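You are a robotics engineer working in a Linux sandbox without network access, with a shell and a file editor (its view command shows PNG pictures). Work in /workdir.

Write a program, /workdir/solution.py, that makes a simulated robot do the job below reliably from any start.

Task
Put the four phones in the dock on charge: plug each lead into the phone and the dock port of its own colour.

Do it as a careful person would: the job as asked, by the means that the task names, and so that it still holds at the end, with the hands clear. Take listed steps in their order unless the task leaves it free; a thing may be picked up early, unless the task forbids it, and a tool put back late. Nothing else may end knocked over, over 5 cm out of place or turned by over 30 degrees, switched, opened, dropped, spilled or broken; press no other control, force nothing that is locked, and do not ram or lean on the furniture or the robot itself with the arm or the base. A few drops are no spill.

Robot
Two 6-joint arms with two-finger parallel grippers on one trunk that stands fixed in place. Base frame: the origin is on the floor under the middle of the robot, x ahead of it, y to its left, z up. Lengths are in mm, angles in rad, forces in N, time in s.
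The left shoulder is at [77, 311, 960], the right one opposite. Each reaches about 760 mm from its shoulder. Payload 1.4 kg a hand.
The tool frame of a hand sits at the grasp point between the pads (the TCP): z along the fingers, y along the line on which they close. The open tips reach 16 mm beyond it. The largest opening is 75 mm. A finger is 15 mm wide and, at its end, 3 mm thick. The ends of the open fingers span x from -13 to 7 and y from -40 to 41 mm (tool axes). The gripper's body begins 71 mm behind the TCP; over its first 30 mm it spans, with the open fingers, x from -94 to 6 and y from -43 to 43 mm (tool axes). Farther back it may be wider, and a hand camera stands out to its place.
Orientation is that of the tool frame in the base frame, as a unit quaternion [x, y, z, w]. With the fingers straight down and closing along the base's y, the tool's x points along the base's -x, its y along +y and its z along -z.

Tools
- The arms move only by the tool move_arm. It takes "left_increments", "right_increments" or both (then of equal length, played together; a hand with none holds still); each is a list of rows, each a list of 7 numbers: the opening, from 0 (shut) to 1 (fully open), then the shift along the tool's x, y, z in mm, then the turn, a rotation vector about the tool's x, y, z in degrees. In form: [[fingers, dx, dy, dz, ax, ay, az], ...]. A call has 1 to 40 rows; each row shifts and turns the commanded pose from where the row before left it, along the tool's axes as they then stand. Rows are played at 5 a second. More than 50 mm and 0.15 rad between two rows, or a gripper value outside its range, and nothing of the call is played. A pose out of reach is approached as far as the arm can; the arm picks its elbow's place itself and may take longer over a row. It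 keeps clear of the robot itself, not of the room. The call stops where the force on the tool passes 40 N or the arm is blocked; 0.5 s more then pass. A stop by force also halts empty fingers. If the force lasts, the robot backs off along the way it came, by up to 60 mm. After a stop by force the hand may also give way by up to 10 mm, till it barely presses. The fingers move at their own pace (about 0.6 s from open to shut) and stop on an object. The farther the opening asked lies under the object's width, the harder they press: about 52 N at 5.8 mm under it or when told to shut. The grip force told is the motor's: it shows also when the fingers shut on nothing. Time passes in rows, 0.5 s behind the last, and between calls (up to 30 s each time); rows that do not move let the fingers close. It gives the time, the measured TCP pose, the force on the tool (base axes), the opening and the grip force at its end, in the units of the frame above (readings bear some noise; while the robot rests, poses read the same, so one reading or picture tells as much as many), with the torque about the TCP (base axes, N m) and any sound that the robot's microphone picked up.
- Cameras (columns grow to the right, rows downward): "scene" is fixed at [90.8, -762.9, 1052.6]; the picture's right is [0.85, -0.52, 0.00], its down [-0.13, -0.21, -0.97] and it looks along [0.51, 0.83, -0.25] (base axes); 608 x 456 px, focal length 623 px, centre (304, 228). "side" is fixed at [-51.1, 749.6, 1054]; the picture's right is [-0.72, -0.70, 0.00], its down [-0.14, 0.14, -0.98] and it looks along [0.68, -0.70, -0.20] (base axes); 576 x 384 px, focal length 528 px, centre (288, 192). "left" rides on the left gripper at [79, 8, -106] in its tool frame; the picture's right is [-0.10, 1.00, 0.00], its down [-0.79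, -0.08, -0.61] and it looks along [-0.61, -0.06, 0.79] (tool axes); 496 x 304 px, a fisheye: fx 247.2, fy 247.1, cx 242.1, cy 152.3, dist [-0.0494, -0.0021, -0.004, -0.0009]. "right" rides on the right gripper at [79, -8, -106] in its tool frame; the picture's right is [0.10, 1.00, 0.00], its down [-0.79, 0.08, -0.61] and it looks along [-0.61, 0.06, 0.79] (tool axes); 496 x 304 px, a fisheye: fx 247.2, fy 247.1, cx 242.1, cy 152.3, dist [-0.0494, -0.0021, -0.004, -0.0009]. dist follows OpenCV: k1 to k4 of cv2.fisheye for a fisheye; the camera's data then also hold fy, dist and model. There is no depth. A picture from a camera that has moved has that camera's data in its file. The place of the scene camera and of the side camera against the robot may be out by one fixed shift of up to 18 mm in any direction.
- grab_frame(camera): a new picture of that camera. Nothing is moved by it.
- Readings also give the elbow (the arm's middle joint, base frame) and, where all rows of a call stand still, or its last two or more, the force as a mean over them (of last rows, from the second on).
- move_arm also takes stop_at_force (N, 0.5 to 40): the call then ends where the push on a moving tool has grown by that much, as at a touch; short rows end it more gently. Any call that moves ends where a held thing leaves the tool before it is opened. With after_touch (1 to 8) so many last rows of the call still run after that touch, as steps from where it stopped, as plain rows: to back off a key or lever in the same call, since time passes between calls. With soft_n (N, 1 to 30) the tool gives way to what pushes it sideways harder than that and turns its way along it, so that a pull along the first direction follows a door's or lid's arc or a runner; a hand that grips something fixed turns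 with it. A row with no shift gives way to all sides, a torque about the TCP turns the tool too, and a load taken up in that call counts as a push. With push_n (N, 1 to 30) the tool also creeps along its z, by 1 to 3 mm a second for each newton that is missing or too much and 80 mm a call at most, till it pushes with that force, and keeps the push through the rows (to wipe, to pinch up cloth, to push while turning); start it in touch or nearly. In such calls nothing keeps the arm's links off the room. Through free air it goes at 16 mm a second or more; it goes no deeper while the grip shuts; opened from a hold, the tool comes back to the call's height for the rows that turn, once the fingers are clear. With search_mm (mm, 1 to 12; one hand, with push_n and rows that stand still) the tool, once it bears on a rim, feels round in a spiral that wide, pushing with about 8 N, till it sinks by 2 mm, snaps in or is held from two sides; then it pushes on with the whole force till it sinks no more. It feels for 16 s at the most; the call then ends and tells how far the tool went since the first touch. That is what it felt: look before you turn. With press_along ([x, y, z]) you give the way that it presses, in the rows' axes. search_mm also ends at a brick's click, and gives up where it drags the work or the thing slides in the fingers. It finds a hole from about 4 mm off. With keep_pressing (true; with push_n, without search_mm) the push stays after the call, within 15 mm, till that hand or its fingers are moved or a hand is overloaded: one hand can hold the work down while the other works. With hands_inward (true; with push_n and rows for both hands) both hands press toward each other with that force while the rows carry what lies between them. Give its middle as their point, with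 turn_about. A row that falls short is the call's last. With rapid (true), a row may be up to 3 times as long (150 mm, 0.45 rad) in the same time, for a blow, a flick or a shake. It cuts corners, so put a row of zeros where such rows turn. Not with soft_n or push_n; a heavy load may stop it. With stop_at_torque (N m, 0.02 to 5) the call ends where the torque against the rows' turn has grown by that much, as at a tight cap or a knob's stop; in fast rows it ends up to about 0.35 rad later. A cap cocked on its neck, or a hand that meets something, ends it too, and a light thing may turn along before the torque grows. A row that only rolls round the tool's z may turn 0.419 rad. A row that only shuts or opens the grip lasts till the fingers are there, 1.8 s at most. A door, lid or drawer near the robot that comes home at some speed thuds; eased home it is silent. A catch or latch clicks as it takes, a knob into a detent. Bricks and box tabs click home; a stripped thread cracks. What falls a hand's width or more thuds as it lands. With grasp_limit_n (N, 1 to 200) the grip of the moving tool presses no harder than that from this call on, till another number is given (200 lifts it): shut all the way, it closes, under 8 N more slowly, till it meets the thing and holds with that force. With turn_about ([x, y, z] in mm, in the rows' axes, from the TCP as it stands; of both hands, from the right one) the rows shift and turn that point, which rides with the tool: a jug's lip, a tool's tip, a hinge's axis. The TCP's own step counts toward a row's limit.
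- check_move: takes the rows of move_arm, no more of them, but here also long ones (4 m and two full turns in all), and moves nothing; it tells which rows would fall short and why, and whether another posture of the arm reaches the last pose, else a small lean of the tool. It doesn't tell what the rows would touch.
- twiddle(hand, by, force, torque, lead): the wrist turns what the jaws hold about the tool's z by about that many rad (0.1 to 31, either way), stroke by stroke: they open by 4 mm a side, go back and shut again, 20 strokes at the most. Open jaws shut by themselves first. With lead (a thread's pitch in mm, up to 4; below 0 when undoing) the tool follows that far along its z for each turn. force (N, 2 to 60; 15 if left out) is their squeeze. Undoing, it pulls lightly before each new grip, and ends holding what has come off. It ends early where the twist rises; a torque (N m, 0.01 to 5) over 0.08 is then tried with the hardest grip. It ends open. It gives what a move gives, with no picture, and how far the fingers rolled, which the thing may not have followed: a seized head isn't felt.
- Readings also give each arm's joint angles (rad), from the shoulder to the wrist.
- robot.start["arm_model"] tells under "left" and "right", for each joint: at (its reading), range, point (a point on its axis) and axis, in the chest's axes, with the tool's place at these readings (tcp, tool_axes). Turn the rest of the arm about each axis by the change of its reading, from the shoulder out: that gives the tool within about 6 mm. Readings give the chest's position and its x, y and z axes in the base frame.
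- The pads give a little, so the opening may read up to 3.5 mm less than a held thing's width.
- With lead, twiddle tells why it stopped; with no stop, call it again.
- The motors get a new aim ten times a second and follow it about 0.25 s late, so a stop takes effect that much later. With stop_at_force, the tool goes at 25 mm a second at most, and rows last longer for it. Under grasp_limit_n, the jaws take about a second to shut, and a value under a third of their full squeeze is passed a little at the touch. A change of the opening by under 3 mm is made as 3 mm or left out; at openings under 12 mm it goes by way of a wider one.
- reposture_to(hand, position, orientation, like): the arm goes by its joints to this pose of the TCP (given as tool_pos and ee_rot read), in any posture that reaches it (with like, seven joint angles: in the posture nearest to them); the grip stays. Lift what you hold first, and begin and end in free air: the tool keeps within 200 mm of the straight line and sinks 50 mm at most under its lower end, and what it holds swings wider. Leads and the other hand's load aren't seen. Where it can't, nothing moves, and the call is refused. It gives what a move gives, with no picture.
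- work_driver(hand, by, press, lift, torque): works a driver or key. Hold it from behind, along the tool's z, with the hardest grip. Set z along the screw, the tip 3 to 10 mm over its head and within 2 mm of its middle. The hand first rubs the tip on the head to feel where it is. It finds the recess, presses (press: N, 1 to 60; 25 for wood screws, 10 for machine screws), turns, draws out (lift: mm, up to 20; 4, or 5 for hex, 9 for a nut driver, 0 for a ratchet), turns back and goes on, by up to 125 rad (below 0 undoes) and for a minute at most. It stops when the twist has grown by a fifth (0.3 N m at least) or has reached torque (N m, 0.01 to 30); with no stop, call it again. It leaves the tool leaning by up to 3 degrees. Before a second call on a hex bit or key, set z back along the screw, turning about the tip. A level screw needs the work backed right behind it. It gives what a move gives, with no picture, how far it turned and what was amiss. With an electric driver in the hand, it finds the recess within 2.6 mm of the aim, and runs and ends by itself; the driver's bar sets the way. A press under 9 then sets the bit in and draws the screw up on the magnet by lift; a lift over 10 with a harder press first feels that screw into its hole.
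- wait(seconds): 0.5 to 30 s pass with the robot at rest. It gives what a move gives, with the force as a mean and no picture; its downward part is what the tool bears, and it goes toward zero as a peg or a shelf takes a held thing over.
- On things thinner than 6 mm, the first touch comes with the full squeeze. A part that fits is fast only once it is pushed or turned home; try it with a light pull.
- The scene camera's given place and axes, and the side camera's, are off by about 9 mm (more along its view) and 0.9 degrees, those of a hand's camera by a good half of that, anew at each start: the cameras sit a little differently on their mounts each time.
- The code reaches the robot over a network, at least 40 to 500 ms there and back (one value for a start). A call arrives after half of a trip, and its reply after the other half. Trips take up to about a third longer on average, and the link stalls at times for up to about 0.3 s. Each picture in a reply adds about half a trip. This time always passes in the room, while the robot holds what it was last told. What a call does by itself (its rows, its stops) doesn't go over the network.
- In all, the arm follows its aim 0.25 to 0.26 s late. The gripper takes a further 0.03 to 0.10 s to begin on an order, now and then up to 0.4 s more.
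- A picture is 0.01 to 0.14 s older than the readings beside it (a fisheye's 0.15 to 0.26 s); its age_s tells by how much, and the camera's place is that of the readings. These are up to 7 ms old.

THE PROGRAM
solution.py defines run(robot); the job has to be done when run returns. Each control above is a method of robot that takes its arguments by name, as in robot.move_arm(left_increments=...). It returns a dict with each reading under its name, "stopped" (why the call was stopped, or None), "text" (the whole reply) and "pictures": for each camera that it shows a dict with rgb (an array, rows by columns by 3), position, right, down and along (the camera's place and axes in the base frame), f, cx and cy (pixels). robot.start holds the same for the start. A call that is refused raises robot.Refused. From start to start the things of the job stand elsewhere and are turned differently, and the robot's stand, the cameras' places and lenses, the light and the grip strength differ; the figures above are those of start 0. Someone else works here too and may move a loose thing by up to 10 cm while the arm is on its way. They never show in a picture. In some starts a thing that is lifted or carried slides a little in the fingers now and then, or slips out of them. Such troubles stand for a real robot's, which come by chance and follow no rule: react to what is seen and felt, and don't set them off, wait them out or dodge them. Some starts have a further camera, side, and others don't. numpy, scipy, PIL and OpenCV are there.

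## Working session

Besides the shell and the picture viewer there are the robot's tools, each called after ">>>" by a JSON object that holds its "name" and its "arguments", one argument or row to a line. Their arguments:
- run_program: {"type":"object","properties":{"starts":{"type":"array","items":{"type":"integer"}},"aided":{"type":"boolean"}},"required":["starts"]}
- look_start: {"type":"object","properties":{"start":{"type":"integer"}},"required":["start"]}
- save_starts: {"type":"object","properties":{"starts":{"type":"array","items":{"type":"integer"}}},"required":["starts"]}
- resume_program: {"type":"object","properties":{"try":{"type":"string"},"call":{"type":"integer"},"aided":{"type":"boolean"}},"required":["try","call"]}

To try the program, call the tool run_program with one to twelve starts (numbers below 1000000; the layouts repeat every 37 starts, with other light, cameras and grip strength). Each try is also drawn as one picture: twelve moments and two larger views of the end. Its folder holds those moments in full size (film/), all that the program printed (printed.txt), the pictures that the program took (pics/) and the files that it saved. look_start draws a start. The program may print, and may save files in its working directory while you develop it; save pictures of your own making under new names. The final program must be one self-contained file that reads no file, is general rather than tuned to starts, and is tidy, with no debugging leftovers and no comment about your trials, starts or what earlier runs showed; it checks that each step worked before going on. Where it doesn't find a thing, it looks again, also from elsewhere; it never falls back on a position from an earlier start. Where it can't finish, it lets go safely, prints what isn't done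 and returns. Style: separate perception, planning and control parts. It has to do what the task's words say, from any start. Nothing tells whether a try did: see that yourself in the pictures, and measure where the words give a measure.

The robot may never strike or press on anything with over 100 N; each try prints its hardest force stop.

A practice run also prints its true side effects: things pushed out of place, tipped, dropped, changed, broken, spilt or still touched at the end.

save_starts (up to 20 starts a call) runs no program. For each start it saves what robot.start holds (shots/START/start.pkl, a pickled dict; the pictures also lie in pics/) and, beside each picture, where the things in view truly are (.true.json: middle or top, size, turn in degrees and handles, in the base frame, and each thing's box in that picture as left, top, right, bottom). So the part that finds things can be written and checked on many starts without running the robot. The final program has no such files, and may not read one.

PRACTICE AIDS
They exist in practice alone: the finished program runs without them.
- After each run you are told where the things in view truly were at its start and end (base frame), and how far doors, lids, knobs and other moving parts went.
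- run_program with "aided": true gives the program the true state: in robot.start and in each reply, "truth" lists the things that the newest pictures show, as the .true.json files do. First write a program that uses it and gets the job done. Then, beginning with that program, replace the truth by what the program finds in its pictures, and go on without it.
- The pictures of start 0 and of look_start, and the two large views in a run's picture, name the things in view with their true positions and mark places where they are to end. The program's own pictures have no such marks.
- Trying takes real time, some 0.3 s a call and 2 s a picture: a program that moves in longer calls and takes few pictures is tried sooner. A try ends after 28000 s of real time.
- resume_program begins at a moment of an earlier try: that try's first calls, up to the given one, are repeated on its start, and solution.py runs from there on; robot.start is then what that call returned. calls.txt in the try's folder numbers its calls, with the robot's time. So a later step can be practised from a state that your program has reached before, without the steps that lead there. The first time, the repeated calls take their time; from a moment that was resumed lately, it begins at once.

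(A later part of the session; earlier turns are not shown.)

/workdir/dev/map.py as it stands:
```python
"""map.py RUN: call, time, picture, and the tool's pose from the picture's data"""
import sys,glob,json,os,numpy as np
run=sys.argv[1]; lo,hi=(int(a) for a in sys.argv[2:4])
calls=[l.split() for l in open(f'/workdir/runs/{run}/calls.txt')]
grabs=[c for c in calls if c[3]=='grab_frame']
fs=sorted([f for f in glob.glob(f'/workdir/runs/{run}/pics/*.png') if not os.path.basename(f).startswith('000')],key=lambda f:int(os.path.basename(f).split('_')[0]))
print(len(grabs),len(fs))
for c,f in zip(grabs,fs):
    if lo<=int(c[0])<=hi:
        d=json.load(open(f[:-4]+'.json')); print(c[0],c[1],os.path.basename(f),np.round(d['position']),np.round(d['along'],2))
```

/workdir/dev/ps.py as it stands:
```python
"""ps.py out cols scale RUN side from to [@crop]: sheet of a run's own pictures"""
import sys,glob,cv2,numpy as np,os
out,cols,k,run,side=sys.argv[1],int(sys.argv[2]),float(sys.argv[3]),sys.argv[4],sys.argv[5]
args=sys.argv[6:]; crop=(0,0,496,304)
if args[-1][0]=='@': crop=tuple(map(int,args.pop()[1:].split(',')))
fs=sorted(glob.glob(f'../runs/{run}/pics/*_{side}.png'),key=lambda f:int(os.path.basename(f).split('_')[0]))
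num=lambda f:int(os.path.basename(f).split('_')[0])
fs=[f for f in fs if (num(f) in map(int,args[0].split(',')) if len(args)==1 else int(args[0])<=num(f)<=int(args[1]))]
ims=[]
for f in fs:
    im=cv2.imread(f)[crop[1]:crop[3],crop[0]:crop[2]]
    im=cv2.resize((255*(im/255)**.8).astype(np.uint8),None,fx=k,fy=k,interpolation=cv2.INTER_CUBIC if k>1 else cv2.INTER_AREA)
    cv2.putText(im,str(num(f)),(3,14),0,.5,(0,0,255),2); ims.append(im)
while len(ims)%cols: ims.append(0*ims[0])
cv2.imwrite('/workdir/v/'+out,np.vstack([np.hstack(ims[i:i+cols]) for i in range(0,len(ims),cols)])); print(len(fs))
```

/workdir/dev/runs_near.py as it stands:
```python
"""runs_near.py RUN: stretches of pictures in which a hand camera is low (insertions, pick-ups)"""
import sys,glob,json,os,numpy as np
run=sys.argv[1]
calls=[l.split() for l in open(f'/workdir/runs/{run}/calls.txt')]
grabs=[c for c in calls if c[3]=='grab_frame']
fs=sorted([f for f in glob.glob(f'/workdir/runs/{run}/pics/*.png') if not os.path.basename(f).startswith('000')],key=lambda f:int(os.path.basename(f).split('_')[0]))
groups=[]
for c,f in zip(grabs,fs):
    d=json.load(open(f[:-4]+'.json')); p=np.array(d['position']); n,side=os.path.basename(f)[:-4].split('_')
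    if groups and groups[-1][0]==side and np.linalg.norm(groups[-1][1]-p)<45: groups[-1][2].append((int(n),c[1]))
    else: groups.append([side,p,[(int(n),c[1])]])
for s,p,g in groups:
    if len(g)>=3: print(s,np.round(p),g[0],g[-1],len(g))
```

>>> {"name": "run_program", "arguments": {
  "starts": [377,373,385,386,387,388,389,390,391,392,393,394]
}}

```text
start 377: the program ran to its end; ended at 888 s after 635 calls; force stops 0; side effects: none; picture: runs/100_start377/film.png
truly, at the start (base frame, mm): yellow lead middle [501.0, 459.0, 722.0]; wide yellow plug middle [589.0, 453.0, 724.0], turned -108.0 degrees; slim yellow plug middle [577.0, 413.0, 724.0], turned -108.0 degrees; purple lead middle [427.0, 392.0, 722.0]; wide purple plug middle [514.0, 382.0, 724.0], turned -110.0 degrees; slim purple plug middle [500.0, 342.0, 724.0], turned -110.0 degrees; green lead middle [675.0, -98.0, 722.0]; wide green plug middle [761.0, -78.0, 724.0], turned -91.0 degrees; slim green plug middle [761.0, -120.0, 724.0], turned -91.0 degrees; orange lead middle [455.0, -267.0, 722.0]; wide orange plug middle [522.0, -210.0, 724.0], turned -63.0 degrees; slim orange plug middle [541.0, -247.0, 724.0], turned -63.0 degrees
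truly, at the end (base frame, mm): yellow lead middle [399.0, 248.0, 735.0]; wide yellow plug middle [478.0, 279.0, 742.0], turned -87.0 degrees; slim yellow plug middle [480.0, 238.0, 771.0], turned -87.0 degrees; purple lead middle [404.0, 167.0, 734.0]; wide purple plug middle [482.0, 197.0, 742.0], turned -87.0 degrees; slim purple plug middle [484.0, 157.0, 771.0], turned -87.0 degrees; green lead middle [412.0, 49.0, 739.0]; wide green plug middle [491.0, 33.0, 742.0], turned -87.0 degrees; slim green plug middle [489.0, 75.0, 771.0], turned -87.0 degrees; orange lead middle [416.0, -32.0, 739.0]; wide orange plug middle [495.0, -49.0, 742.0], turned -87.0 degrees; slim orange plug middle [493.0, -8.0, 771.0], turned -87.0 degrees; yellow phone middle [562.0, 242.0, 771.0], turned -87.0 degrees; curing lamp key middle [745.0, 390.0, 784.0], slid to -0.0 (shut 0.0, open 2.0); ultraviolet curing lamp middle [745.0, 430.0, 752.0], turned -90.0 degrees; microfibre cloth middle [746.0, -227.0, 723.0], its own corners [[815.0, -294.0, 723.0], [811.0, -164.0, 725.0], [681.0, -163.0, 723.0], [685.0, -292.0, 723.0]], 100% lying open
truly, parts that move: curing lamp key slides from 0 (shut) to 2 (open) mm: -0 at the start, -0 to -0 on the way, -0 at the end

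start 373: the program ran to its end; ended at 2852 s after 2096 calls; force stops 0; side effects: none; picture: runs/100_start373/film.png
truly, at the start (base frame, mm): yellow lead middle [345.0, 436.0, 722.0]; wide yellow plug middle [424.0, 474.0, 724.0], turned -78.0 degrees; slim yellow plug middle [433.0, 433.0, 724.0], turned -78.0 degrees; purple lead middle [410.0, 351.0, 722.0]; wide purple plug middle [494.0, 377.0, 724.0], turned -86.0 degrees; slim purple plug middle [497.0, 336.0, 724.0], turned -86.0 degrees; green lead middle [414.0, -127.0, 722.0]; wide green plug middle [497.0, -98.0, 724.0], turned -85.0 degrees; slim green plug middle [502.0, -140.0, 724.0], turned -85.0 degrees; orange lead middle [282.0, -249.0, 722.0]; wide orange plug middle [346.0, -189.0, 724.0], turned -61.0 degrees; slim orange plug middle [367.0, -226.0, 724.0], turned -61.0 degrees; yellow phone middle [447.0, 245.0, 771.0], turned -93.0 degrees; orange phone middle [435.0, -1.0, 771.0], turned -93.0 degrees; purple phone middle [443.0, 163.0, 771.0], turned -93.0 degrees; green phone middle [439.0, 81.0, 771.0], turned -93.0 degrees
truly, at the end (base frame, mm): yellow lead middle [281.0, 269.0, 736.0]; wide yellow plug middle [360.0, 294.0, 724.0], turned -94.0 degrees; slim yellow plug middle [368.0, 249.0, 771.0], turned -93.0 degrees; purple lead middle [283.0, 187.0, 737.0]; wide purple plug middle [366.0, 209.0, 742.0], turned -93.0 degrees; slim purple plug middle [364.0, 169.0, 771.0], turned -92.0 degrees; green lead middle [280.0, 67.0, 741.0]; wide green plug middle [357.0, 45.0, 742.0], turned -94.0 degrees; slim green plug middle [360.0, 86.0, 771.0], turned -93.0 degrees; orange lead middle [276.0, -16.0, 740.0]; wide orange plug middle [353.0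, -37.0, 742.0], turned -94.0 degrees; slim orange plug middle [355.0, 3.0, 771.0], turned -92.0 degrees; curing lamp key middle [595.0, 390.0, 784.0], slid to -0.0 (shut 0.0, open 2.0); ultraviolet curing lamp middle [595.0, 430.0, 752.0], turned -90.0 degrees; yellow phone middle [450.0, 245.0, 771.0], turned -93.0 degrees; green circuit board middle [575.0, 280.0, 721.0], turned 85.0 degrees
truly, parts that move: curing lamp key slides from 0 (shut) to 2 (open) mm: -0 at the start, -0 to -0 on the way, -0 at the end
Setback: the wide plug measured 1.2 mm between the fingers.
Setback: the wide plug measured 1.2 mm between the fingers.
Setback: the wide plug measured 1.2 mm between the fingers.
Setback: the wide plug measured 1.2 mm between the fingers.
Setback: the wide plug measured 1.2 mm between the fingers.
Setback: the wide plug measured 1.2 mm between the fingers.
Setback: the wide plug measured 1.2 mm between the fingers.
Setback: the wide plug measured 1.2 mm between the fingers.
Setback: the wide plug measured 1.2 mm between the fingers.
Setback: the wide plug measured 1.2 mm between the fingers.
Setback: the wide plug measured 1.2 mm between the fingers.
Setback: the wide plug measured 1.2 mm between the fingers.
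Setback: the wide plug measured 1.2 mm between the fingers.
Setback: the wide plug measured 1.2 mm between the fingers.
Setback: the wide plug measured 1.2 mm between the fingers.
Setback: the wide plug measured 1.2 mm between the fingers.
Setback: the wide plug measured 1.2 mm between the fingers.
Setback: the wide plug measured 1.2 mm between the fingers.
Setback: the wide plug measured 1.2 mm between the fingers.
Setback: the wide plug measured 1.2 mm between the fingers.
Setback: the wide plug measured 1.2 mm between the fingers.
Setback: the wide plug measured 1.2 mm between the fingers.
Setback: the wide plug measured 1.2 mm between the fingers.
Setback: the wide plug measured 1.2 mm between the fingers.
Setback: the wide plug measured 1.2 mm between the fingers.
Setback: the wide plug measured 1.2 mm between the fingers.
Setback: the wide plug measured 1.2 mm between the fingers.
Setback: the wide plug measured 1.2 mm between the fingers.
Setback: the wide plug measured 1.2 mm between the fingers.
Not done: the wide plug of the yellow lead is not in its port.

start 385: the program ran to its end; ended at 1574 s after 1198 calls; force stops 0; side effects: none; picture: runs/100_start385/film.png
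truly, at the start (base frame, mm): yellow lead middle [374.0, 391.0, 722.0]; wide yellow plug middle [444.0, 445.0, 724.0], turned -66.0 degrees; slim yellow plug middle [461.0, 406.0, 724.0], turned -66.0 degrees; purple lead middle [339.0, 300.0, 722.0]; wide purple plug middle [419.0, 336.0, 724.0], turned -80.0 degrees; slim purple plug middle [427.0, 294.0, 724.0], turned -80.0 degrees; green lead middle [479.0, -147.0, 722.0]; wide green plug middle [567.0, -139.0, 724.0], turned -99.0 degrees; slim green plug middle [561.0, -180.0, 724.0], turned -99.0 degrees; orange lead middle [358.0, -246.0, 722.0]; wide orange plug middle [442.0, -269.0, 724.0], turned -119.0 degrees; slim orange plug middle [422.0, -306.0, 724.0], turned -119.0 degrees; yellow phone middle [414.0, 170.0, 771.0], turned -90.0 degrees; purple phone middle [414.0, 88.0, 771.0], turned -90.0 degrees; charging dock middle [417.0, 47.0, 749.0], turned -90.0 degrees; green phone middle [414.0, 6.0, 772.0], turned -90.0 degrees
truly, at the end (base frame, mm): yellow lead middle [282.0, 199.0, 737.0]; wide yellow plug middle [362.0, 228.0, 742.0], turned -88.0 degrees; slim yellow plug middle [364.0, 187.0, 771.0], turned -88.0 degrees; purple lead middle [284.0, 126.0, 737.0]; wide purple plug middle [365.0, 146.0, 742.0], turned -88.0 degrees; slim purple plug middle [366.0, 105.0, 771.0], turned -88.0 degrees; green lead middle [292.0, -15.0, 747.0]; wide green plug middle [370.0, -17.0, 742.0], turned -91.0 degrees; slim green plug middle [369.0, 22.0, 771.0], turned -88.0 degrees; orange lead middle [294.0, -87.0, 742.0]; wide orange plug middle [373.0, -100.0, 742.0], turned -88.0 degrees; slim orange plug middle [372.0, -59.0, 771.0], turned -88.0 degrees; yellow phone middle [446.0, 189.0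, 771.0], turned -88.0 degrees; curing lamp key middle [595.0, 340.0, 784.0], slid to -0.0 (shut 0.0, open 2.0); ultraviolet curing lamp middle [595.0, 380.0, 752.0], turned -90.0 degrees; microfibre cloth middle [596.0, -277.0, 723.0], its own corners [[665.0, -344.0, 723.0], [661.0, -214.0, 725.0], [531.0, -213.0, 723.0], [535.0, -342.0, 723.0]], 100% lying open
truly, parts that move: curing lamp key slides from 0 (shut) to 2 (open) mm: -0 at the start, -0 to -0 on the way, -0 at the end
Setback: the plug is not between the fingers.
Setback: the plug has tipped in the fingers.

start 386: the program ran to its end; ended at 1059 s after 664 calls; force stops 0; side effects: none; picture: runs/100_start386/film.png
truly, at the start (base frame, mm): yellow lead middle [498.0, 529.0, 722.0]; wide yellow plug middle [581.0, 499.0, 724.0], turned -124.0 degrees; slim yellow plug middle [557.0, 464.0, 724.0], turned -124.0 degrees; purple lead middle [458.0, 334.0, 722.0]; wide purple plug middle [532.0, 382.0, 724.0], turned -71.0 degrees; slim purple plug middle [545.0, 342.0, 724.0], turned -71.0 degrees; green lead middle [435.0, -122.0, 722.0]; wide green plug middle [523.0, -116.0, 724.0], turned -100.0 degrees; slim green plug middle [516.0, -157.0, 724.0], turned -100.0 degrees; orange lead middle [607.0, -167.0, 722.0]; wide orange plug middle [664.0, -99.0, 724.0], turned -54.0 degrees; slim orange plug middle [689.0, -133.0, 724.0], turned -54.0 degrees; yellow phone middle [497.0, 237.0, 771.0], turned -87.0 degrees; purple phone middle [501.0, 155.0, 771.0], turned -87.0 degrees; green phone middle [504.0, 73.0, 771.0], turned -87.0 degrees; charging dock middle [506.0, 114.0, 748.0], turned -87.0 degrees
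truly, at the end (base frame, mm): yellow lead middle [334.0, 245.0, 736.0]; wide yellow plug middle [413.0, 274.0, 742.0], turned -87.0 degrees; slim yellow plug middle [416.0, 233.0, 771.0], turned -87.0 degrees; purple lead middle [339.0, 162.0, 734.0]; wide purple plug middle [417.0, 192.0, 742.0], turned -87.0 degrees; slim purple plug middle [419.0, 152.0, 771.0], turned -87.0 degrees; green lead middle [347.0, 45.0, 737.0]; wide green plug middle [425.0, 28.0, 742.0], turned -88.0 degrees; slim green plug middle [423.0, 70.0, 771.0], turned -87.0 degrees; orange lead middle [351.0, -40.0, 737.0]; wide orange plug middle [428.0, -54.0, 742.0], turned -87.0 degrees; slim orange plug middle [427.0, -14.0, 771.0], turned -87.0 degrees; yellow phone middle [498.0, 237.0, 771.0], turned -87.0 degrees; curing lamp key middle [695.0, 390.0, 784.0], slid to -0.0 (shut 0.0, open 2.0); ultraviolet curing lamp middle [695.0, 430.0, 752.0], turned -90.0 degrees; microfibre cloth middle [696.0, -228.0, 723.0], its own corners [[765.0, -294.0, 723.0], [760.0, -164.0, 725.0], [631.0, -164.0, 723.0], [635.0, -293.0, 723.0]], 100% lying open
truly, parts that move: curing lamp key slides from 0 (shut) to 2 (open) mm: -0 at the start, -0 to -0 on the way, -0 at the end; new phone battery pull tab turns from -9 (shut) to 180 (open) degrees: -9 at the start, -9 to -9 on the way, -9 at the end

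start 387: the program ran to its end; ended at 932 s after 609 calls; force stops 0; side effects: none; picture: runs/100_start387/film.png
truly, at the start (base frame, mm): yellow lead middle [421.0, 327.0, 722.0]; wide yellow plug middle [509.0, 338.0, 724.0], turned -97.0 degrees; slim yellow plug middle [504.0, 296.0, 724.0], turned -97.0 degrees; purple lead middle [483.0, 261.0, 722.0]; wide purple plug middle [571.0, 243.0, 724.0], turned -119.0 degrees; slim purple plug middle [551.0, 206.0, 724.0], turned -119.0 degrees; green lead middle [446.0, -300.0, 722.0]; wide green plug middle [531.0, -277.0, 724.0], turned -88.0 degrees; slim green plug middle [532.0, -319.0, 724.0], turned -88.0 degrees; orange lead middle [427.0, -418.0, 722.0]; wide orange plug middle [506.0, -380.0, 724.0], turned -78.0 degrees; slim orange plug middle [515.0, -421.0, 724.0], turned -78.0 degrees; orange phone middle [485.0, -164.0, 771.0], turned -86.0 degrees; green phone middle [480.0, -82.0, 771.0], turned -86.0 degrees; purple phone middle [475.0, 0.0, 771.0], turned -86.0 degrees; charging dock middle [481.0, -41.0, 748.0], turned -86.0 degrees
truly, at the end (base frame, mm): yellow lead middle [308.0, 86.0, 733.0]; wide yellow plug middle [385.0, 118.0, 742.0], turned -86.0 degrees; slim yellow plug middle [388.0, 77.0, 771.0], turned -86.0 degrees; purple lead middle [313.0, 1.0, 734.0]; wide purple plug middle [390.0, 36.0, 742.0], turned -86.0 degrees; slim purple plug middle [393.0, -4.0, 771.0], turned -86.0 degrees; green lead middle [322.0, -114.0, 740.0]; wide green plug middle [401.0, -128.0, 742.0], turned -87.0 degrees; slim green plug middle [399.0, -88.0, 771.0], turned -86.0 degrees; orange lead middle [327.0, -193.0, 741.0]; wide orange plug middle [406.0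, -210.0, 742.0], turned -87.0 degrees; slim orange plug middle [404.0, -170.0, 771.0], turned -86.0 degrees; orange phone middle [486.0, -164.0, 771.0], turned -86.0 degrees; microfibre cloth middle [646.0, -377.0, 723.0], its own corners [[715.0, -444.0, 723.0], [711.0, -314.0, 725.0], [581.0, -313.0, 723.0], [585.0, -442.0, 723.0]], 100% lying open; ultraviolet curing lamp middle [645.0, 280.0, 752.0], turned -90.0 degrees; curing lamp key middle [645.0, 240.0, 784.0], slid to -0.0 (shut 0.0, open 2.0)
truly, parts that move: curing lamp key slides from 0 (shut) to 2 (open) mm: -0 at the start, -0 to -0 on the way, -0 at the end

start 388: the program ran to its end; ended at 923 s after 649 calls; force stops 1, the hardest at 40 N; side effects: none; picture: runs/100_start388/film.png
truly, at the start (base frame, mm): yellow lead middle [408.0, 464.0, 722.0]; wide yellow plug middle [494.0, 484.0, 724.0], turned -90.0 degrees; slim yellow plug middle [494.0, 442.0, 724.0], turned -90.0 degrees; purple lead middle [419.0, 388.0, 722.0]; wide purple plug middle [507.0, 388.0, 724.0], turned -103.0 degrees; slim purple plug middle [498.0, 347.0, 724.0], turned -103.0 degrees; green lead middle [465.0, -132.0, 722.0]; wide green plug middle [547.0, -101.0, 724.0], turned -83.0 degrees; slim green plug middle [552.0, -142.0, 724.0], turned -83.0 degrees; orange lead middle [351.0, -193.0, 722.0]; wide orange plug middle [439.0, -204.0, 724.0], turned -111.0 degrees; slim orange plug middle [424.0, -243.0, 724.0], turned -111.0 degrees; orange phone middle [510.0, -8.0, 771.0], turned -86.0 degrees; green phone middle [505.0, 74.0, 771.0], turned -86.0 degrees; purple phone middle [499.0, 156.0, 771.0], turned -86.0 degrees; yellow phone middle [493.0, 238.0, 771.0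], turned -86.0 degrees
truly, at the end (base frame, mm): yellow lead middle [330.0, 241.0, 736.0]; wide yellow plug middle [409.0, 273.0, 742.0], turned -86.0 degrees; slim yellow plug middle [412.0, 233.0, 771.0], turned -86.0 degrees; purple lead middle [335.0, 161.0, 737.0]; wide purple plug middle [414.0, 192.0, 742.0], turned -88.0 degrees; slim purple plug middle [418.0, 151.0, 771.0], turned -86.0 degrees; green lead middle [346.0, 39.0, 741.0]; wide green plug middle [426.0, 28.0, 742.0], turned -86.0 degrees; slim green plug middle [422.0, 67.0, 771.0], turned -85.0 degrees; orange lead middle [352.0, -43.0, 742.0]; wide orange plug middle [432.0, -54.0, 742.0], turned -86.0 degrees; slim orange plug middle [429.0, -14.0, 771.0], turned -86.0 degrees; yellow phone middle [494.0, 239.0, 771.0], turned -86.0 degrees; curing lamp key middle [645.0, 390.0, 784.0], slid to -0.0 (shut 0.0, open 2.0); microfibre cloth middle [646.0, -227.0, 723.0], its own corners [[715.0, -294.0, 723.0], [711.0, -164.0, 725.0], [581.0, -163.0, 723.0], [585.0, -292.0, 723.0]], 100% lying open; ultraviolet curing lamp middle [645.0, 430.0, 752.0], turned -90.0 degrees
truly, parts that move: curing lamp key slides from 0 (shut) to 2 (open) mm: -0 at the start, -0 to -0 on the way, -0 at the end

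start 389: the program ran to its end; ended at 1563 s after 1110 calls; force stops 0; side effects: none; picture: runs/100_start389/film.png
truly, at the start (base frame, mm): yellow lead middle [524.0, 340.0, 722.0]; wide yellow plug middle [608.0, 365.0, 724.0], turned -88.0 degrees; slim yellow plug middle [610.0, 323.0, 724.0], turned -88.0 degrees; purple lead middle [417.0, 268.0, 722.0]; wide purple plug middle [502.0, 289.0, 724.0], turned -90.0 degrees; slim purple plug middle [502.0, 247.0, 724.0], turned -90.0 degrees; green lead middle [503.0, -262.0, 722.0]; wide green plug middle [581.0, -222.0, 724.0], turned -77.0 degrees; slim green plug middle [591.0, -263.0, 724.0], turned -77.0 degrees; orange lead middle [407.0, -307.0, 722.0]; wide orange plug middle [493.0, -326.0, 724.0], turned -116.0 degrees; slim orange plug middle [475.0, -364.0, 724.0], turned -116.0 degrees; ultraviolet curing lamp plug middle [690.0, 558.0, 805.0], turned 0.0 degrees; ultraviolet curing lamp cord middle [686.0, 484.0, 732.0]; ultraviolet curing lamp middle [695.0, 330.0, 752.0], turned -90.0 degrees
truly, at the end (base frame, mm): yellow lead middle [389.0, 156.0, 738.0]; wide yellow plug middle [473.0, 173.0, 742.0], turned -95.0 degrees; slim yellow plug middle [468.0, 134.0, 771.0], turned -95.0 degrees; purple lead middle [383.0, 74.0, 737.0]; wide purple plug middle [466.0, 92.0, 742.0], turned -95.0 degrees; slim purple plug middle [462.0, 52.0, 771.0], turned -95.0 degrees; green lead middle [374.0, -64.0, 752.0]; wide green plug middle [449.0, -68.0, 741.0], turned -108.0 degrees; slim green plug middle [455.0, -32.0, 771.0], turned -95.0 degrees; orange lead middle [368.0, -127.0, 741.0]; wide orange plug middle [444.0, -154.0, 742.0], turned -95.0 degrees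; slim orange plug middle [448.0, -113.0, 771.0], turned -95.0 degrees; curing lamp key middle [695.0, 290.0, 784.0], slid to -0.0 (shut 0.0, open 2.0); ultraviolet curing lamp middle [695.0, 330.0, 752.0], turned -90.0 degrees; yellow phone middle [550.0, 126.0, 771.0], turned -95.0 degrees; orange phone middle [530.0, -120.0, 771.0], turned -95.0 degrees
truly, parts that move: curing lamp key slides from 0 (shut) to 2 (open) mm: -0 at the start, -0 to -0 on the way, -0 at the end
Setback: the plug has tipped in the fingers.
Not done: the wide plug of the green lead is not in its port.

start 390: the program ran to its end; ended at 919 s after 637 calls; force stops 0; side effects: none; picture: runs/100_start390/film.png
truly, at the start (base frame, mm): yellow lead middle [476.0, 276.0, 722.0]; wide yellow plug middle [533.0, 343.0, 724.0], turned -54.0 degrees; slim yellow plug middle [558.0, 309.0, 724.0], turned -54.0 degrees; purple lead middle [564.0, 304.0, 723.0]; wide purple plug middle [652.0, 321.0, 724.0], turned -101.0 degrees; slim purple plug middle [644.0, 280.0, 724.0], turned -101.0 degrees; green lead middle [421.0, -237.0, 722.0]; wide green plug middle [505.0, -211.0, 724.0], turned -86.0 degrees; slim green plug middle [508.0, -253.0, 724.0], turned -86.0 degrees; orange lead middle [674.0, -230.0, 722.0]; wide orange plug middle [755.0, -194.0, 724.0], turned -80.0 degrees; slim orange plug middle [762.0, -235.0, 724.0], turned -80.0 degrees; orange phone middle [570.0, -117.0, 771.0], turned -89.0 degrees; green phone middle [569.0, -35.0, 771.0], turned -89.0 degrees; yellow phone middle [565.0, 129.0, 771.0], turned -89.0 degrees; purple phone middle [567.0, 47.0, 771.0], turned -89.0 degrees
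truly, at the end (base frame, mm): yellow lead middle [404.0, 142.0, 732.0]; wide yellow plug middle [482.0, 168.0, 742.0], turned -89.0 degrees; slim yellow plug middle [483.0, 129.0, 771.0], turned -89.0 degrees; purple lead middle [405.0, 56.0, 736.0]; wide purple plug middle [484.0, 87.0, 742.0], turned -89.0 degrees; slim purple plug middle [484.0, 47.0, 771.0], turned -89.0 degrees; green lead middle [410.0, -59.0, 738.0]; wide green plug middle [488.0, -78.0, 742.0], turned -89.0 degrees; slim green plug middle [487.0, -37.0, 771.0], turned -88.0 degrees; orange lead middle [412.0, -141.0, 739.0]; wide orange plug middle [490.0, -160.0, 742.0], turned -89.0 degrees; slim orange plug middle [489.0, -119.0, 771.0], turned -89.0 degrees; orange phone middle [571.0, -117.0, 771.0], turned -89.0 degrees; yellow phone middle [565.0, 130.0, 771.0], turned -89.0 degrees; curing lamp key middle [745.0, 290.0, 784.0], slid to -0.0 (shut 0.0, open 2.0); ultraviolet curing lamp middle [745.0, 330.0, 752.0], turned -90.0 degrees
truly, parts that move: curing lamp key slides from 0 (shut) to 2 (open) mm: -0 at the start, -0 to -0 on the way, -0 at the end; new phone battery pull tab turns from -9 (shut) to 180 (open) degrees: -9 at the start, -9 to -9 on the way, -9 at the end

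start 391: the program ran to its end; ended at 1352 s after 887 calls; force stops 1, the hardest at 40 N; side effects: none; picture: runs/100_start391/film.png
truly, at the start (base frame, mm): yellow lead middle [329.0, 435.0, 722.0]; wide yellow plug middle [413.0, 408.0, 724.0], turned -122.0 degrees; slim yellow plug middle [391.0, 372.0, 724.0], turned -122.0 degrees; purple lead middle [445.0, 299.0, 722.0]; wide purple plug middle [527.0, 329.0, 724.0], turned -84.0 degrees; slim purple plug middle [532.0, 287.0, 724.0], turned -84.0 degrees; green lead middle [548.0, -156.0, 722.0]; wide green plug middle [632.0, -131.0, 724.0], turned -87.0 degrees; slim green plug middle [634.0, -173.0, 724.0], turned -87.0 degrees; orange lead middle [395.0, -297.0, 722.0]; wide orange plug middle [483.0, -290.0, 724.0], turned -99.0 degrees; slim orange plug middle [476.0, -331.0, 724.0], turned -99.0 degrees; yellow phone middle [504.0, 179.0, 771.0], turned -95.0 degrees; purple phone middle [496.0, 97.0, 771.0], turned -95.0 degrees; orange phone middle [481.0, -66.0, 772.0], turned -95.0 degrees; green phone middle [489.0, 16.0, 772.0], turned -95.0 degrees
truly, at the end (base frame, mm): yellow lead middle [336.0, 225.0, 738.0]; wide yellow plug middle [418.0, 249.0, 742.0], turned -92.0 degrees; slim yellow plug middle [417.0, 207.0, 771.0], turned -92.0 degrees; purple lead middle [333.0, 145.0, 737.0]; wide purple plug middle [415.0, 167.0, 742.0], turned -92.0 degrees; slim purple plug middle [413.0, 127.0, 771.0], turned -92.0 degrees; green lead middle [331.0, 22.0, 741.0]; wide green plug middle [408.0, 3.0, 742.0], turned -93.0 degrees; slim green plug middle [410.0, 44.0, 771.0], turned -92.0 degrees; orange lead middle [327.0, -59.0, 741.0]; wide orange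 plug middle [405.0, -79.0, 742.0], turned -92.0 degrees; slim orange plug middle [407.0, -39.0, 771.0], turned -92.0 degrees; curing lamp key middle [645.0, 340.0, 784.0], slid to -0.0 (shut 0.0, open 2.0); yellow phone middle [499.0, 204.0, 771.0], turned -92.0 degrees; ultraviolet curing lamp middle [645.0, 380.0, 752.0], turned -90.0 degrees; ultraviolet curing lamp cord middle [636.0, 534.0, 732.0]
truly, parts that move: curing lamp key slides from 0 (shut) to 2 (open) mm: -0 at the start, -0 to -0 on the way, -0 at the end; new phone battery pull tab turns from -9 (shut) to 180 (open) degrees: -9 at the start, -9 to -9 on the way, -9 at the end
Setback: the plug is not between the fingers.
Setback: the plug is not between the fingers.
Setback: the left arm stopped short (stopped in row 2 (left hand): the force on the tool passed its limit at 40 N (the readings are from after the stop); the commanded pose is now the measured one).

start 392: the program ran to its end; ended at 1113 s after 837 calls; force stops 0; side effects: none; picture: runs/100_start392/film.png
truly, at the start (base frame, mm): yellow lead middle [492.0, 324.0, 722.0]; wide yellow plug middle [576.0, 352.0, 724.0], turned -85.0 degrees; slim yellow plug middle [580.0, 310.0, 724.0], turned -85.0 degrees; purple lead middle [556.0, 178.0, 722.0]; wide purple plug middle [625.0, 232.0, 724.0], turned -66.0 degrees; slim purple plug middle [643.0, 194.0, 724.0], turned -66.0 degrees; green lead middle [466.0, -255.0, 722.0]; wide green plug middle [554.0, -257.0, 724.0], turned -105.0 degrees; slim green plug middle [543.0, -298.0, 724.0], turned -105.0 degrees; orange lead middle [530.0, -426.0, 722.0]; wide orange plug middle [606.0, -383.0, 724.0], turned -74.0 degrees; slim orange plug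 middle [618.0, -423.0, 724.0], turned -74.0 degrees
truly, at the end (base frame, mm): yellow lead middle [400.0, 112.0, 734.0]; wide yellow plug middle [481.0, 134.0, 742.0], turned -94.0 degrees; slim yellow plug middle [479.0, 93.0, 771.0], turned -94.0 degrees; purple lead middle [394.0, 33.0, 734.0]; wide purple plug middle [476.0, 52.0, 742.0], turned -94.0 degrees; slim purple plug middle [471.0, 12.0, 771.0], turned -94.0 degrees; green lead middle [391.0, -87.0, 737.0]; wide green plug middle [466.0, -112.0, 742.0], turned -94.0 degrees; slim green plug middle [469.0, -72.0, 771.0], turned -93.0 degrees; orange lead middle [385.0, -169.0, 739.0]; wide orange plug middle [461.0, -194.0, 742.0], turned -94.0 degrees; slim orange plug middle [464.0, -153.0, 771.0], turned -94.0 degrees; orange phone middle [546.0, -158.0, 771.0], turned -94.0 degrees; yellow phone middle [561.0, 88.0, 771.0], turned -94.0 degrees; curing lamp key middle [745.0, 240.0, 784.0], slid to -0.0 (shut 0.0, open 2.0); ultraviolet curing lamp middle [745.0, 280.0, 752.0], turned -90.0 degrees
truly, parts that move: curing lamp key slides from 0 (shut) to 2 (open) mm: -0 at the start, -0 to -0 on the way, -0 at the end

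start 393: the program ran to its end; ended at 1952 s after 2073 calls; force stops 0; side effects: none; picture: runs/100_start393/film.png
truly, at the start (base frame, mm): yellow lead middle [442.0, 329.0, 722.0]; wide yellow plug middle [527.0, 305.0, 724.0], turned -120.0 degrees; slim yellow plug middle [506.0, 269.0, 724.0], turned -119.0 degrees; purple lead middle [519.0, 229.0, 722.0]; wide purple plug middle [606.0, 247.0, 724.0], turned -91.0 degrees; slim purple plug middle [604.0, 205.0, 724.0], turned -92.0 degrees; green lead middle [629.0, -276.0, 722.0]; wide green plug middle [706.0, -234.0, 724.0], turned -76.0 degrees; slim green plug middle [717.0, -275.0, 724.0], turned -76.0 degrees; orange lead middle [492.0, -351.0, 722.0]; wide orange plug middle [580.0, -360.0, 724.0], turned -110.0 degrees; slim orange plug middle [566.0, -400.0, 724.0], turned -110.0 degrees; orange phone middle [542.0, -146.0, 771.0], turned -89.0 degrees; green phone middle [541.0, -64.0, 771.0], turned -89.0 degrees; charging dock middle [544.0, -22.0, 748.0], turned -89.0 degrees; purple phone middle [540.0, 18.0, 771.0], turned -89.0 degrees
truly, at the end (base frame, mm): yellow lead middle [377.0, 113.0, 735.0]; wide yellow plug middle [458.0, 141.0, 742.0], turned -89.0 degrees; slim yellow plug middle [456.0, 101.0, 771.0], turned -89.0 degrees; purple lead middle [378.0, 32.0, 736.0]; wide purple plug middle [458.0, 59.0, 742.0], turned -89.0 degrees; slim purple plug middle [459.0, 17.0, 771.0], turned -89.0 degrees; green lead middle [465.0, -156.0, 766.0]; wide green plug middle [465.0, -273.0, 731.0], turned 115.0 degrees; slim green plug middle [459.0, -65.0, 771.0], turned -89.0 degrees; orange lead middle [382.0, -169.0, 741.0]; wide orange plug middle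 [461.0, -187.0, 742.0], turned -90.0 degrees; slim orange plug middle [461.0, -147.0, 771.0], turned -89.0 degrees; orange phone middle [543.0, -146.0, 771.0], turned -89.0 degrees; ultraviolet curing lamp middle [695.0, 280.0, 752.0], turned -90.0 degrees; curing lamp key middle [695.0, 240.0, 784.0], slid to -0.0 (shut 0.0, open 2.0); yellow phone middle [539.0, 101.0, 771.0], turned -89.0 degrees
truly, parts that move: curing lamp key slides from 0 (shut) to 2 (open) mm: -0 at the start, -0 to -0 on the way, -0 at the end; new phone battery pull tab turns from -9 (shut) to 180 (open) degrees: -9 at the start, -9 to -9 on the way, -9 at the end
Not done: the wide plug of the green lead is not in its port.

start 394: the program ran to its end; ended at 1428 s after 968 calls; force stops 0; side effects: none; picture: runs/100_start394/film.png
truly, at the start (base frame, mm): yellow lead middle [361.0, 465.0, 722.0]; wide yellow plug middle [443.0, 497.0, 724.0], turned -82.0 degrees; slim yellow plug middle [449.0, 455.0, 724.0], turned -82.0 degrees; purple lead middle [457.0, 410.0, 722.0]; wide purple plug middle [540.0, 440.0, 724.0], turned -84.0 degrees; slim purple plug middle [545.0, 398.0, 724.0], turned -84.0 degrees; green lead middle [551.0, -51.0, 722.0]; wide green plug middle [639.0, -39.0, 724.0], turned -96.0 degrees; slim green plug middle [635.0, -81.0, 724.0], turned -96.0 degrees; orange lead middle [389.0, -133.0, 722.0]; wide orange plug middle [471.0, -164.0, 724.0], turned -125.0 degrees; slim orange plug middle [447.0, -199.0, 724.0], turned -125.0 degrees; yellow phone middle [484.0, 293.0, 771.0], turned -94.0 degrees; orange phone middle [467.0, 47.0, 771.0], turned -94.0 degrees; purple phone middle [478.0, 211.0, 771.0], turned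 -94.0 degrees; green phone middle [473.0, 129.0, 771.0], turned -94.0 degrees
truly, at the end (base frame, mm): yellow lead middle [324.0, 342.0, 738.0]; wide yellow plug middle [407.0, 363.0, 742.0], turned -94.0 degrees; slim yellow plug middle [404.0, 321.0, 770.0], turned -94.0 degrees; purple lead middle [319.0, 260.0, 736.0]; wide purple plug middle [401.0, 281.0, 742.0], turned -94.0 degrees; slim purple plug middle [398.0, 240.0, 771.0], turned -93.0 degrees; green lead middle [313.0, 132.0, 740.0]; wide green plug middle [389.0, 117.0, 742.0], turned -95.0 degrees; slim green plug middle [393.0, 159.0, 771.0], turned -94.0 degrees; orange lead middle [307.0, 60.0, 739.0]; wide orange plug middle [383.0, 35.0, 742.0], turned -94.0 degrees; slim orange plug middle [386.0, 75.0, 771.0], turned -94.0 degrees; yellow phone middle [486.0, 315.0, 771.0], turned -94.0 degrees; ultraviolet curing lamp middle [645.0, 480.0, 752.0], turned -90.0 degrees; curing lamp key middle [645.0, 440.0, 784.0], slid to -0.0 (shut 0.0, open 2.0); ultraviolet curing lamp cord middle [636.0, 634.0, 732.0]
truly, parts that move: curing lamp key slides from 0 (shut) to 2 (open) mm: -0 at the start, -0 to -0 on the way, -0 at the end; new phone battery pull tab turns from -9 (shut) to 180 (open) degrees: -9 at the start, -9 to -9 on the way, -9 at the end
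```

```bash
cd /workdir; for s in 373 389 393; do echo == $s; python3 dev/runs_near.py 100_start$s | head -34 | cut -c1-70; done
```

```text
== 373
left [409. 362. 863.] (88, '80.5') (109, '99.0') 3
left [369. 355. 819.] (128, '120.7') (153, '143.7') 3
left [214. 184. 820.] (171, '186.0') (199, '208.0') 9
left [212. 266. 808.] (243, '271.8') (255, '281.4') 4
left [228. 223. 807.] (263, '289.5') (268, '292.9') 3
left [217. 266. 819.] (315, '379.1') (337, '398.9') 8
left [216. 346. 807.] (381, '465.3') (459, '544.4') 23
left [233. 305. 810.] (461, '546.1') (508, '595.8') 17
left [322. 299. 975.] (523, '624.5') (530, '629.3') 3
left [335. 300. 977.] (567, '682.8') (573, '687.6') 3
left [337. 301. 978.] (611, '741.7') (617, '746.5') 3
left [335. 298. 975.] (652, '797.9') (658, '802.7') 3
left [336. 301. 974.] (693, '854.2') (699, '859.0') 3
left [335. 300. 976.] (733, '909.1') (740, '914.0') 3
left [336. 301. 975.] (775, '965.5') (781, '970.4') 3
left [337. 301. 975.] (816, '1021.6') (822, '1026.6') 3
left [338. 300. 977.] (856, '1077.8') (862, '1082.7') 3
right [199.   5. 810.] (954, '1222.2') (961, '1229.1') 3
right [207.  88. 825.] (1011, '1296.5') (1025, '1309.1') 5
right [206. -34. 809.] (1082, '1407.1') (1100, '1423.5') 5
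right [204.   3. 821.] (1141, '1484.3') (1157, '1498.5') 6
right [298.  22. 965.] (1187, '1538.4') (1193, '1542.7') 3
left [338. 299. 974.] (1202, '1551.2') (1208, '1556.2') 3
left [336. 300. 974.] (1243, '1608.3') (1249, '1613.2') 3
left [337. 300. 975.] (1286, '1666.3') (1292, '1671.2') 3
left [334. 303. 976.] (1326, '1721.5') (1332, '1726.4') 3
left [239. 305. 884.] (1343, '1744.5') (1346, '1747.0') 3
left [336. 301. 975.] (1368, '1779.8') (1374, '1784.8') 3
left [336. 301. 977.] (1409, '1836.0') (1415, '1840.9') 3
left [334. 301. 975.] (1449, '1892.4') (1455, '1897.3') 3
left [338. 302. 974.] (1490, '1949.1') (1496, '1954.0') 3
left [337. 302. 976.] (1532, '2006.8') (1538, '2011.6') 3
left [337. 301. 977.] (1572, '2062.4') (1578, '2067.2') 3
right [249.  86. 891.] (1641, '2149.6') (1663, '2169.8') 9
== 389
left [368. 267. 819.] (93, '96.3') (104, '106.4') 3
left [302.  70. 819.] (123, '149.7') (146, '170.3') 7
left [313. 111. 807.] (194, '238.7') (209, '252.5') 6
left [314. 155. 818.] (323, '460.8') (351, '486.3') 10
left [320. 240. 808.] (394, '554.6') (399, '559.5') 3
left [335. 197. 808.] (408, '569.5') (414, '575.4') 4
right [295. -57. 809.] (465, '669.1') (485, '687.2') 7
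right [295. -17. 823.] (530, '756.3') (558, '783.7') 12
right [331. -24. 858.] (560, '787.5') (564, '795.7') 3
right [372. -50. 958.] (578, '818.0') (584, '823.3') 3
right [ 396. -188.  814.] (678, '952.4') (709, '988.7') 4
right [290. -21. 822.] (723, '1017.1') (772, '1069.4') 15
right [ 284. -189.  807.] (818, '1161.5') (829, '1172.1') 4
right [ 297. -145.  808.] (831, '1173.6') (845, '1186.6') 7
right [ 294. -105.  821.] (886, '1255.5') (899, '1268.7') 5
right [377. -98. 964.] (933, '1316.6') (939, '1321.8') 3
right [ 387. -117.  964.] (945, '1327.5') (951, '1333.2') 3
== 393
left [306.  22. 822.] (111, '127.8') (142, '152.1') 9
left [300. 103. 808.] (185, '210.5') (208, '229.1') 6
left [306. 104. 819.] (260, '313.6') (291, '338.5') 9
left [301. 187. 806.] (333, '399.9') (348, '412.4') 5
left [318. 144. 806.] (355, '418.7') (361, '423.7') 4
right [ 308. -102.  808.] (453, '552.7') (471, '567.7') 7
left [384. 108. 956.] (523, '633.4') (529, '637.9') 3
left [367.  44. 950.] (536, '643.4') (542, '647.6') 3
right [ 386. -110.  950.] (550, '656.6') (556, '661.2') 3
right [ 399. -305.  818.] (608, '734.3') (623, '749.6') 3
right [305. -64. 821.] (641, '797.6') (658, '813.3') 5
left [382. 110. 954.] (852, '913.8') (858, '918.1') 3
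left [365.  44. 947.] (864, '923.4') (870, '927.9') 3
right [376. -67. 948.] (879, '937.2') (885, '941.8') 3
right [ 428. -329.  818.] (943, '1022.7') (956, '1036.5') 3
right [306. -65. 818.] (971, '1072.1') (1076, '1175.4') 34
left [380. 107. 956.] (1257, '1280.8') (1263, '1285.3') 3
left [374.  67. 954.] (1269, '1290.6') (1278, '1297.0') 4
right [377. -67. 948.] (1283, '1304.0') (1289, '1308.6') 3
right [304. -64. 817.] (1319, '1365.6') (1340, '1385.7') 7
right [ 474. -402.  819.] (1550, '1481.6') (1565, '1497.1') 3
right [ 310. -188.  806.] (1584, '1545.6') (1609, '1567.8') 7
right [ 306. -148.  816.] (1652, '1634.5') (1667, '1648.0') 6
left [382. 108. 956.] (1687, '1677.0') (1696, '1684.1') 4
left [350.  26. 931.] (1717, '1705.8') (1720, '1707.9') 3
left [356.  22. 870.] (1726, '1715.4') (1738, '1726.0') 7
right [ 393. -147.  958.] (1766, '1761.1') (1772, '1765.9') 3
left [382. 106. 954.] (1921, '1827.2') (1930, '1834.3') 4
right [ 395. -147.  961.] (1951, '1853.8') (1957, '1858.6') 3
left [382. 106. 956.] (2106, '1919.8') (2115, '1927.0') 4
```

```bash
cd /workdir/dev && python3 ps.py d373.png 3 0.85 100_start373 left 390,450,461,490,508,523,527,530,544,548,552,560,567 ; python3 map.py 100_start373 470 530 | cut -c1-70; python3 ps.py d389.png 3 0.85 100_start389 right 465,485,530,558,564,578,584,723,772,933,939,951; python3 map.py 100_start393 380 640 | cut -c1-70 | grep right | head -60
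```

```text
6
433 433
476 624.5 523_left.png [322. 299. 975.] [ 0.42 -0.07 -0.91]
479 626.7 526_left.png [309. 329. 964.] [ 0.54 -0.09 -0.83]
482 629.3 530_left.png [316. 283. 988.] [ 0.4  -0.08 -0.91]
485 634.7 533_right.png [342.  26. 853.] [ 0.6   0.74 -0.32]
490 644.2 538_left.png [242. 308. 875.] [ 0.87 -0.11 -0.47]
492 646.3 540_left.png [241. 306. 827.] [ 0.88 -0.1  -0.46]
493 646.5 541_left.png [241. 306. 827.] [ 0.88 -0.1  -0.46]
513 677.0 562_left.png [267. 242. 986.] [ 0.65 -0.1  -0.76]
518 682.8 567_left.png [335. 300. 977.] [ 0.35 -0.07 -0.93]
521 685.2 570_left.png [316. 333. 966.] [ 0.49 -0.09 -0.87]
524 687.6 573_left.png [331. 284. 990.] [ 0.34 -0.08 -0.94]
527 693.0 576_right.png [343.  24. 854.] [ 0.6   0.74 -0.32]
12
380 496.4 422_right.png [ 552. -299.  819.] [ 0.84  0.42 -0.34]
392 508.2 434_right.png [ 549. -298.  790.] [ 0.83  0.45 -0.33]
406 549.4 450_right.png [ 305. -149.  809.] [ 0.94  0.05 -0.33]
409 552.7 453_right.png [ 308. -102.  808.] [ 0.94  0.05 -0.33]
411 553.8 455_right.png [ 313. -103.  808.] [ 0.94  0.05 -0.34]
415 557.0 459_right.png [ 314. -104.  809.] [ 0.94  0.05 -0.34]
418 559.1 462_right.png [ 314. -104.  808.] [ 0.94  0.05 -0.33]
423 564.2 467_right.png [ 319. -105.  808.] [ 0.94  0.04 -0.33]
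425 566.1 469_right.png [ 322. -105.  810.] [ 0.94  0.04 -0.33]
427 567.7 471_right.png [ 325. -105.  812.] [ 0.94  0.03 -0.35]
441 590.1 486_right.png [ 387. -105.  952.] [ 0.65  0.05 -0.76]
444 592.6 489_right.png [ 387. -142.  983.] [ 0.58  0.05 -0.81]
450 599.6 495_right.png [ 429. -259.  842.] [ 0.48 -0.7  -0.53]
457 606.4 502_right.png [ 431. -247.  815.] [ 0.45 -0.71 -0.54]
503 656.6 550_right.png [ 386. -110.  950.] [ 0.65  0.05 -0.75]
506 658.9 553_right.png [ 390. -136.  957.] [ 0.6   0.05 -0.8 ]
509 661.2 556_right.png [375. -88. 968.] [ 0.62  0.06 -0.78]
512 664.8 559_right.png [ 423. -308.  984.] [ 0.71  0.03 -0.71]
515 670.9 562_right.png [ 347. -203.  819.] [ 0.73  0.59 -0.34]
521 673.6 568_right.png [ 341. -190.  820.] [ 0.78  0.53 -0.34]
526 680.0 574_right.png [ 470. -262.  956.] [ 0.89  0.04 -0.46]
529 683.9 577_right.png [ 446. -344.  972.] [ 0.77  0.02 -0.63]
532 688.8 580_right.png [ 382. -138.  979.] [ 0.61  0.05 -0.79]
535 692.9 583_right.png [ 393. -270.  983.] [ 0.53  0.04 -0.85]
538 697.7 586_right.png [ 296. -330.  985.] [ 0.65  0.03 -0.76]
541 702.8 589_right.png [ 392. -431. 1004.] [ 0.68  0.01 -0.74]
544 707.6 592_right.png [ 470. -230.  957.] [ 0.87  0.04 -0.49]
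547 711.5 595_right.png [ 471. -304.  977.] [ 0.87  0.03 -0.49]
550 715.7 598_right.png [ 446. -435.  979.] [ 0.86  0.02 -0.5 ]
553 721.7 602_right.png [ 273. -105.  986.] [ 0.65  0.05 -0.76]
556 727.6 605_right.png [ 307. -465. 1009.] [ 0.64  0.02 -0.76]
559 734.3 608_right.png [ 399. -305.  818.] [ 0.57 -0.74 -0.34]
567 742.1 616_right.png [ 393. -303.  787.] [ 0.58 -0.74 -0.33]
574 749.6 623_right.png [ 396. -303.  789.] [ 0.58 -0.75 -0.34]
590 797.6 641_right.png [305. -64. 821.] [ 0.94  0.05 -0.33]
593 800.2 644_right.png [313. -60. 837.] [ 0.94  0.04 -0.33]
597 803.4 648_right.png [318. -62. 837.] [ 0.94  0.05 -0.33]
605 811.4 656_right.png [323. -62. 836.] [ 0.95  0.04 -0.32]
607 813.3 658_right.png [326. -62. 837.] [ 0.95  0.03 -0.32]
621 834.2 672_right.png [378. -63. 949.] [ 0.7   0.05 -0.72]
624 836.7 676_right.png [ 387. -138.  982.] [ 0.58  0.05 -0.81]
```

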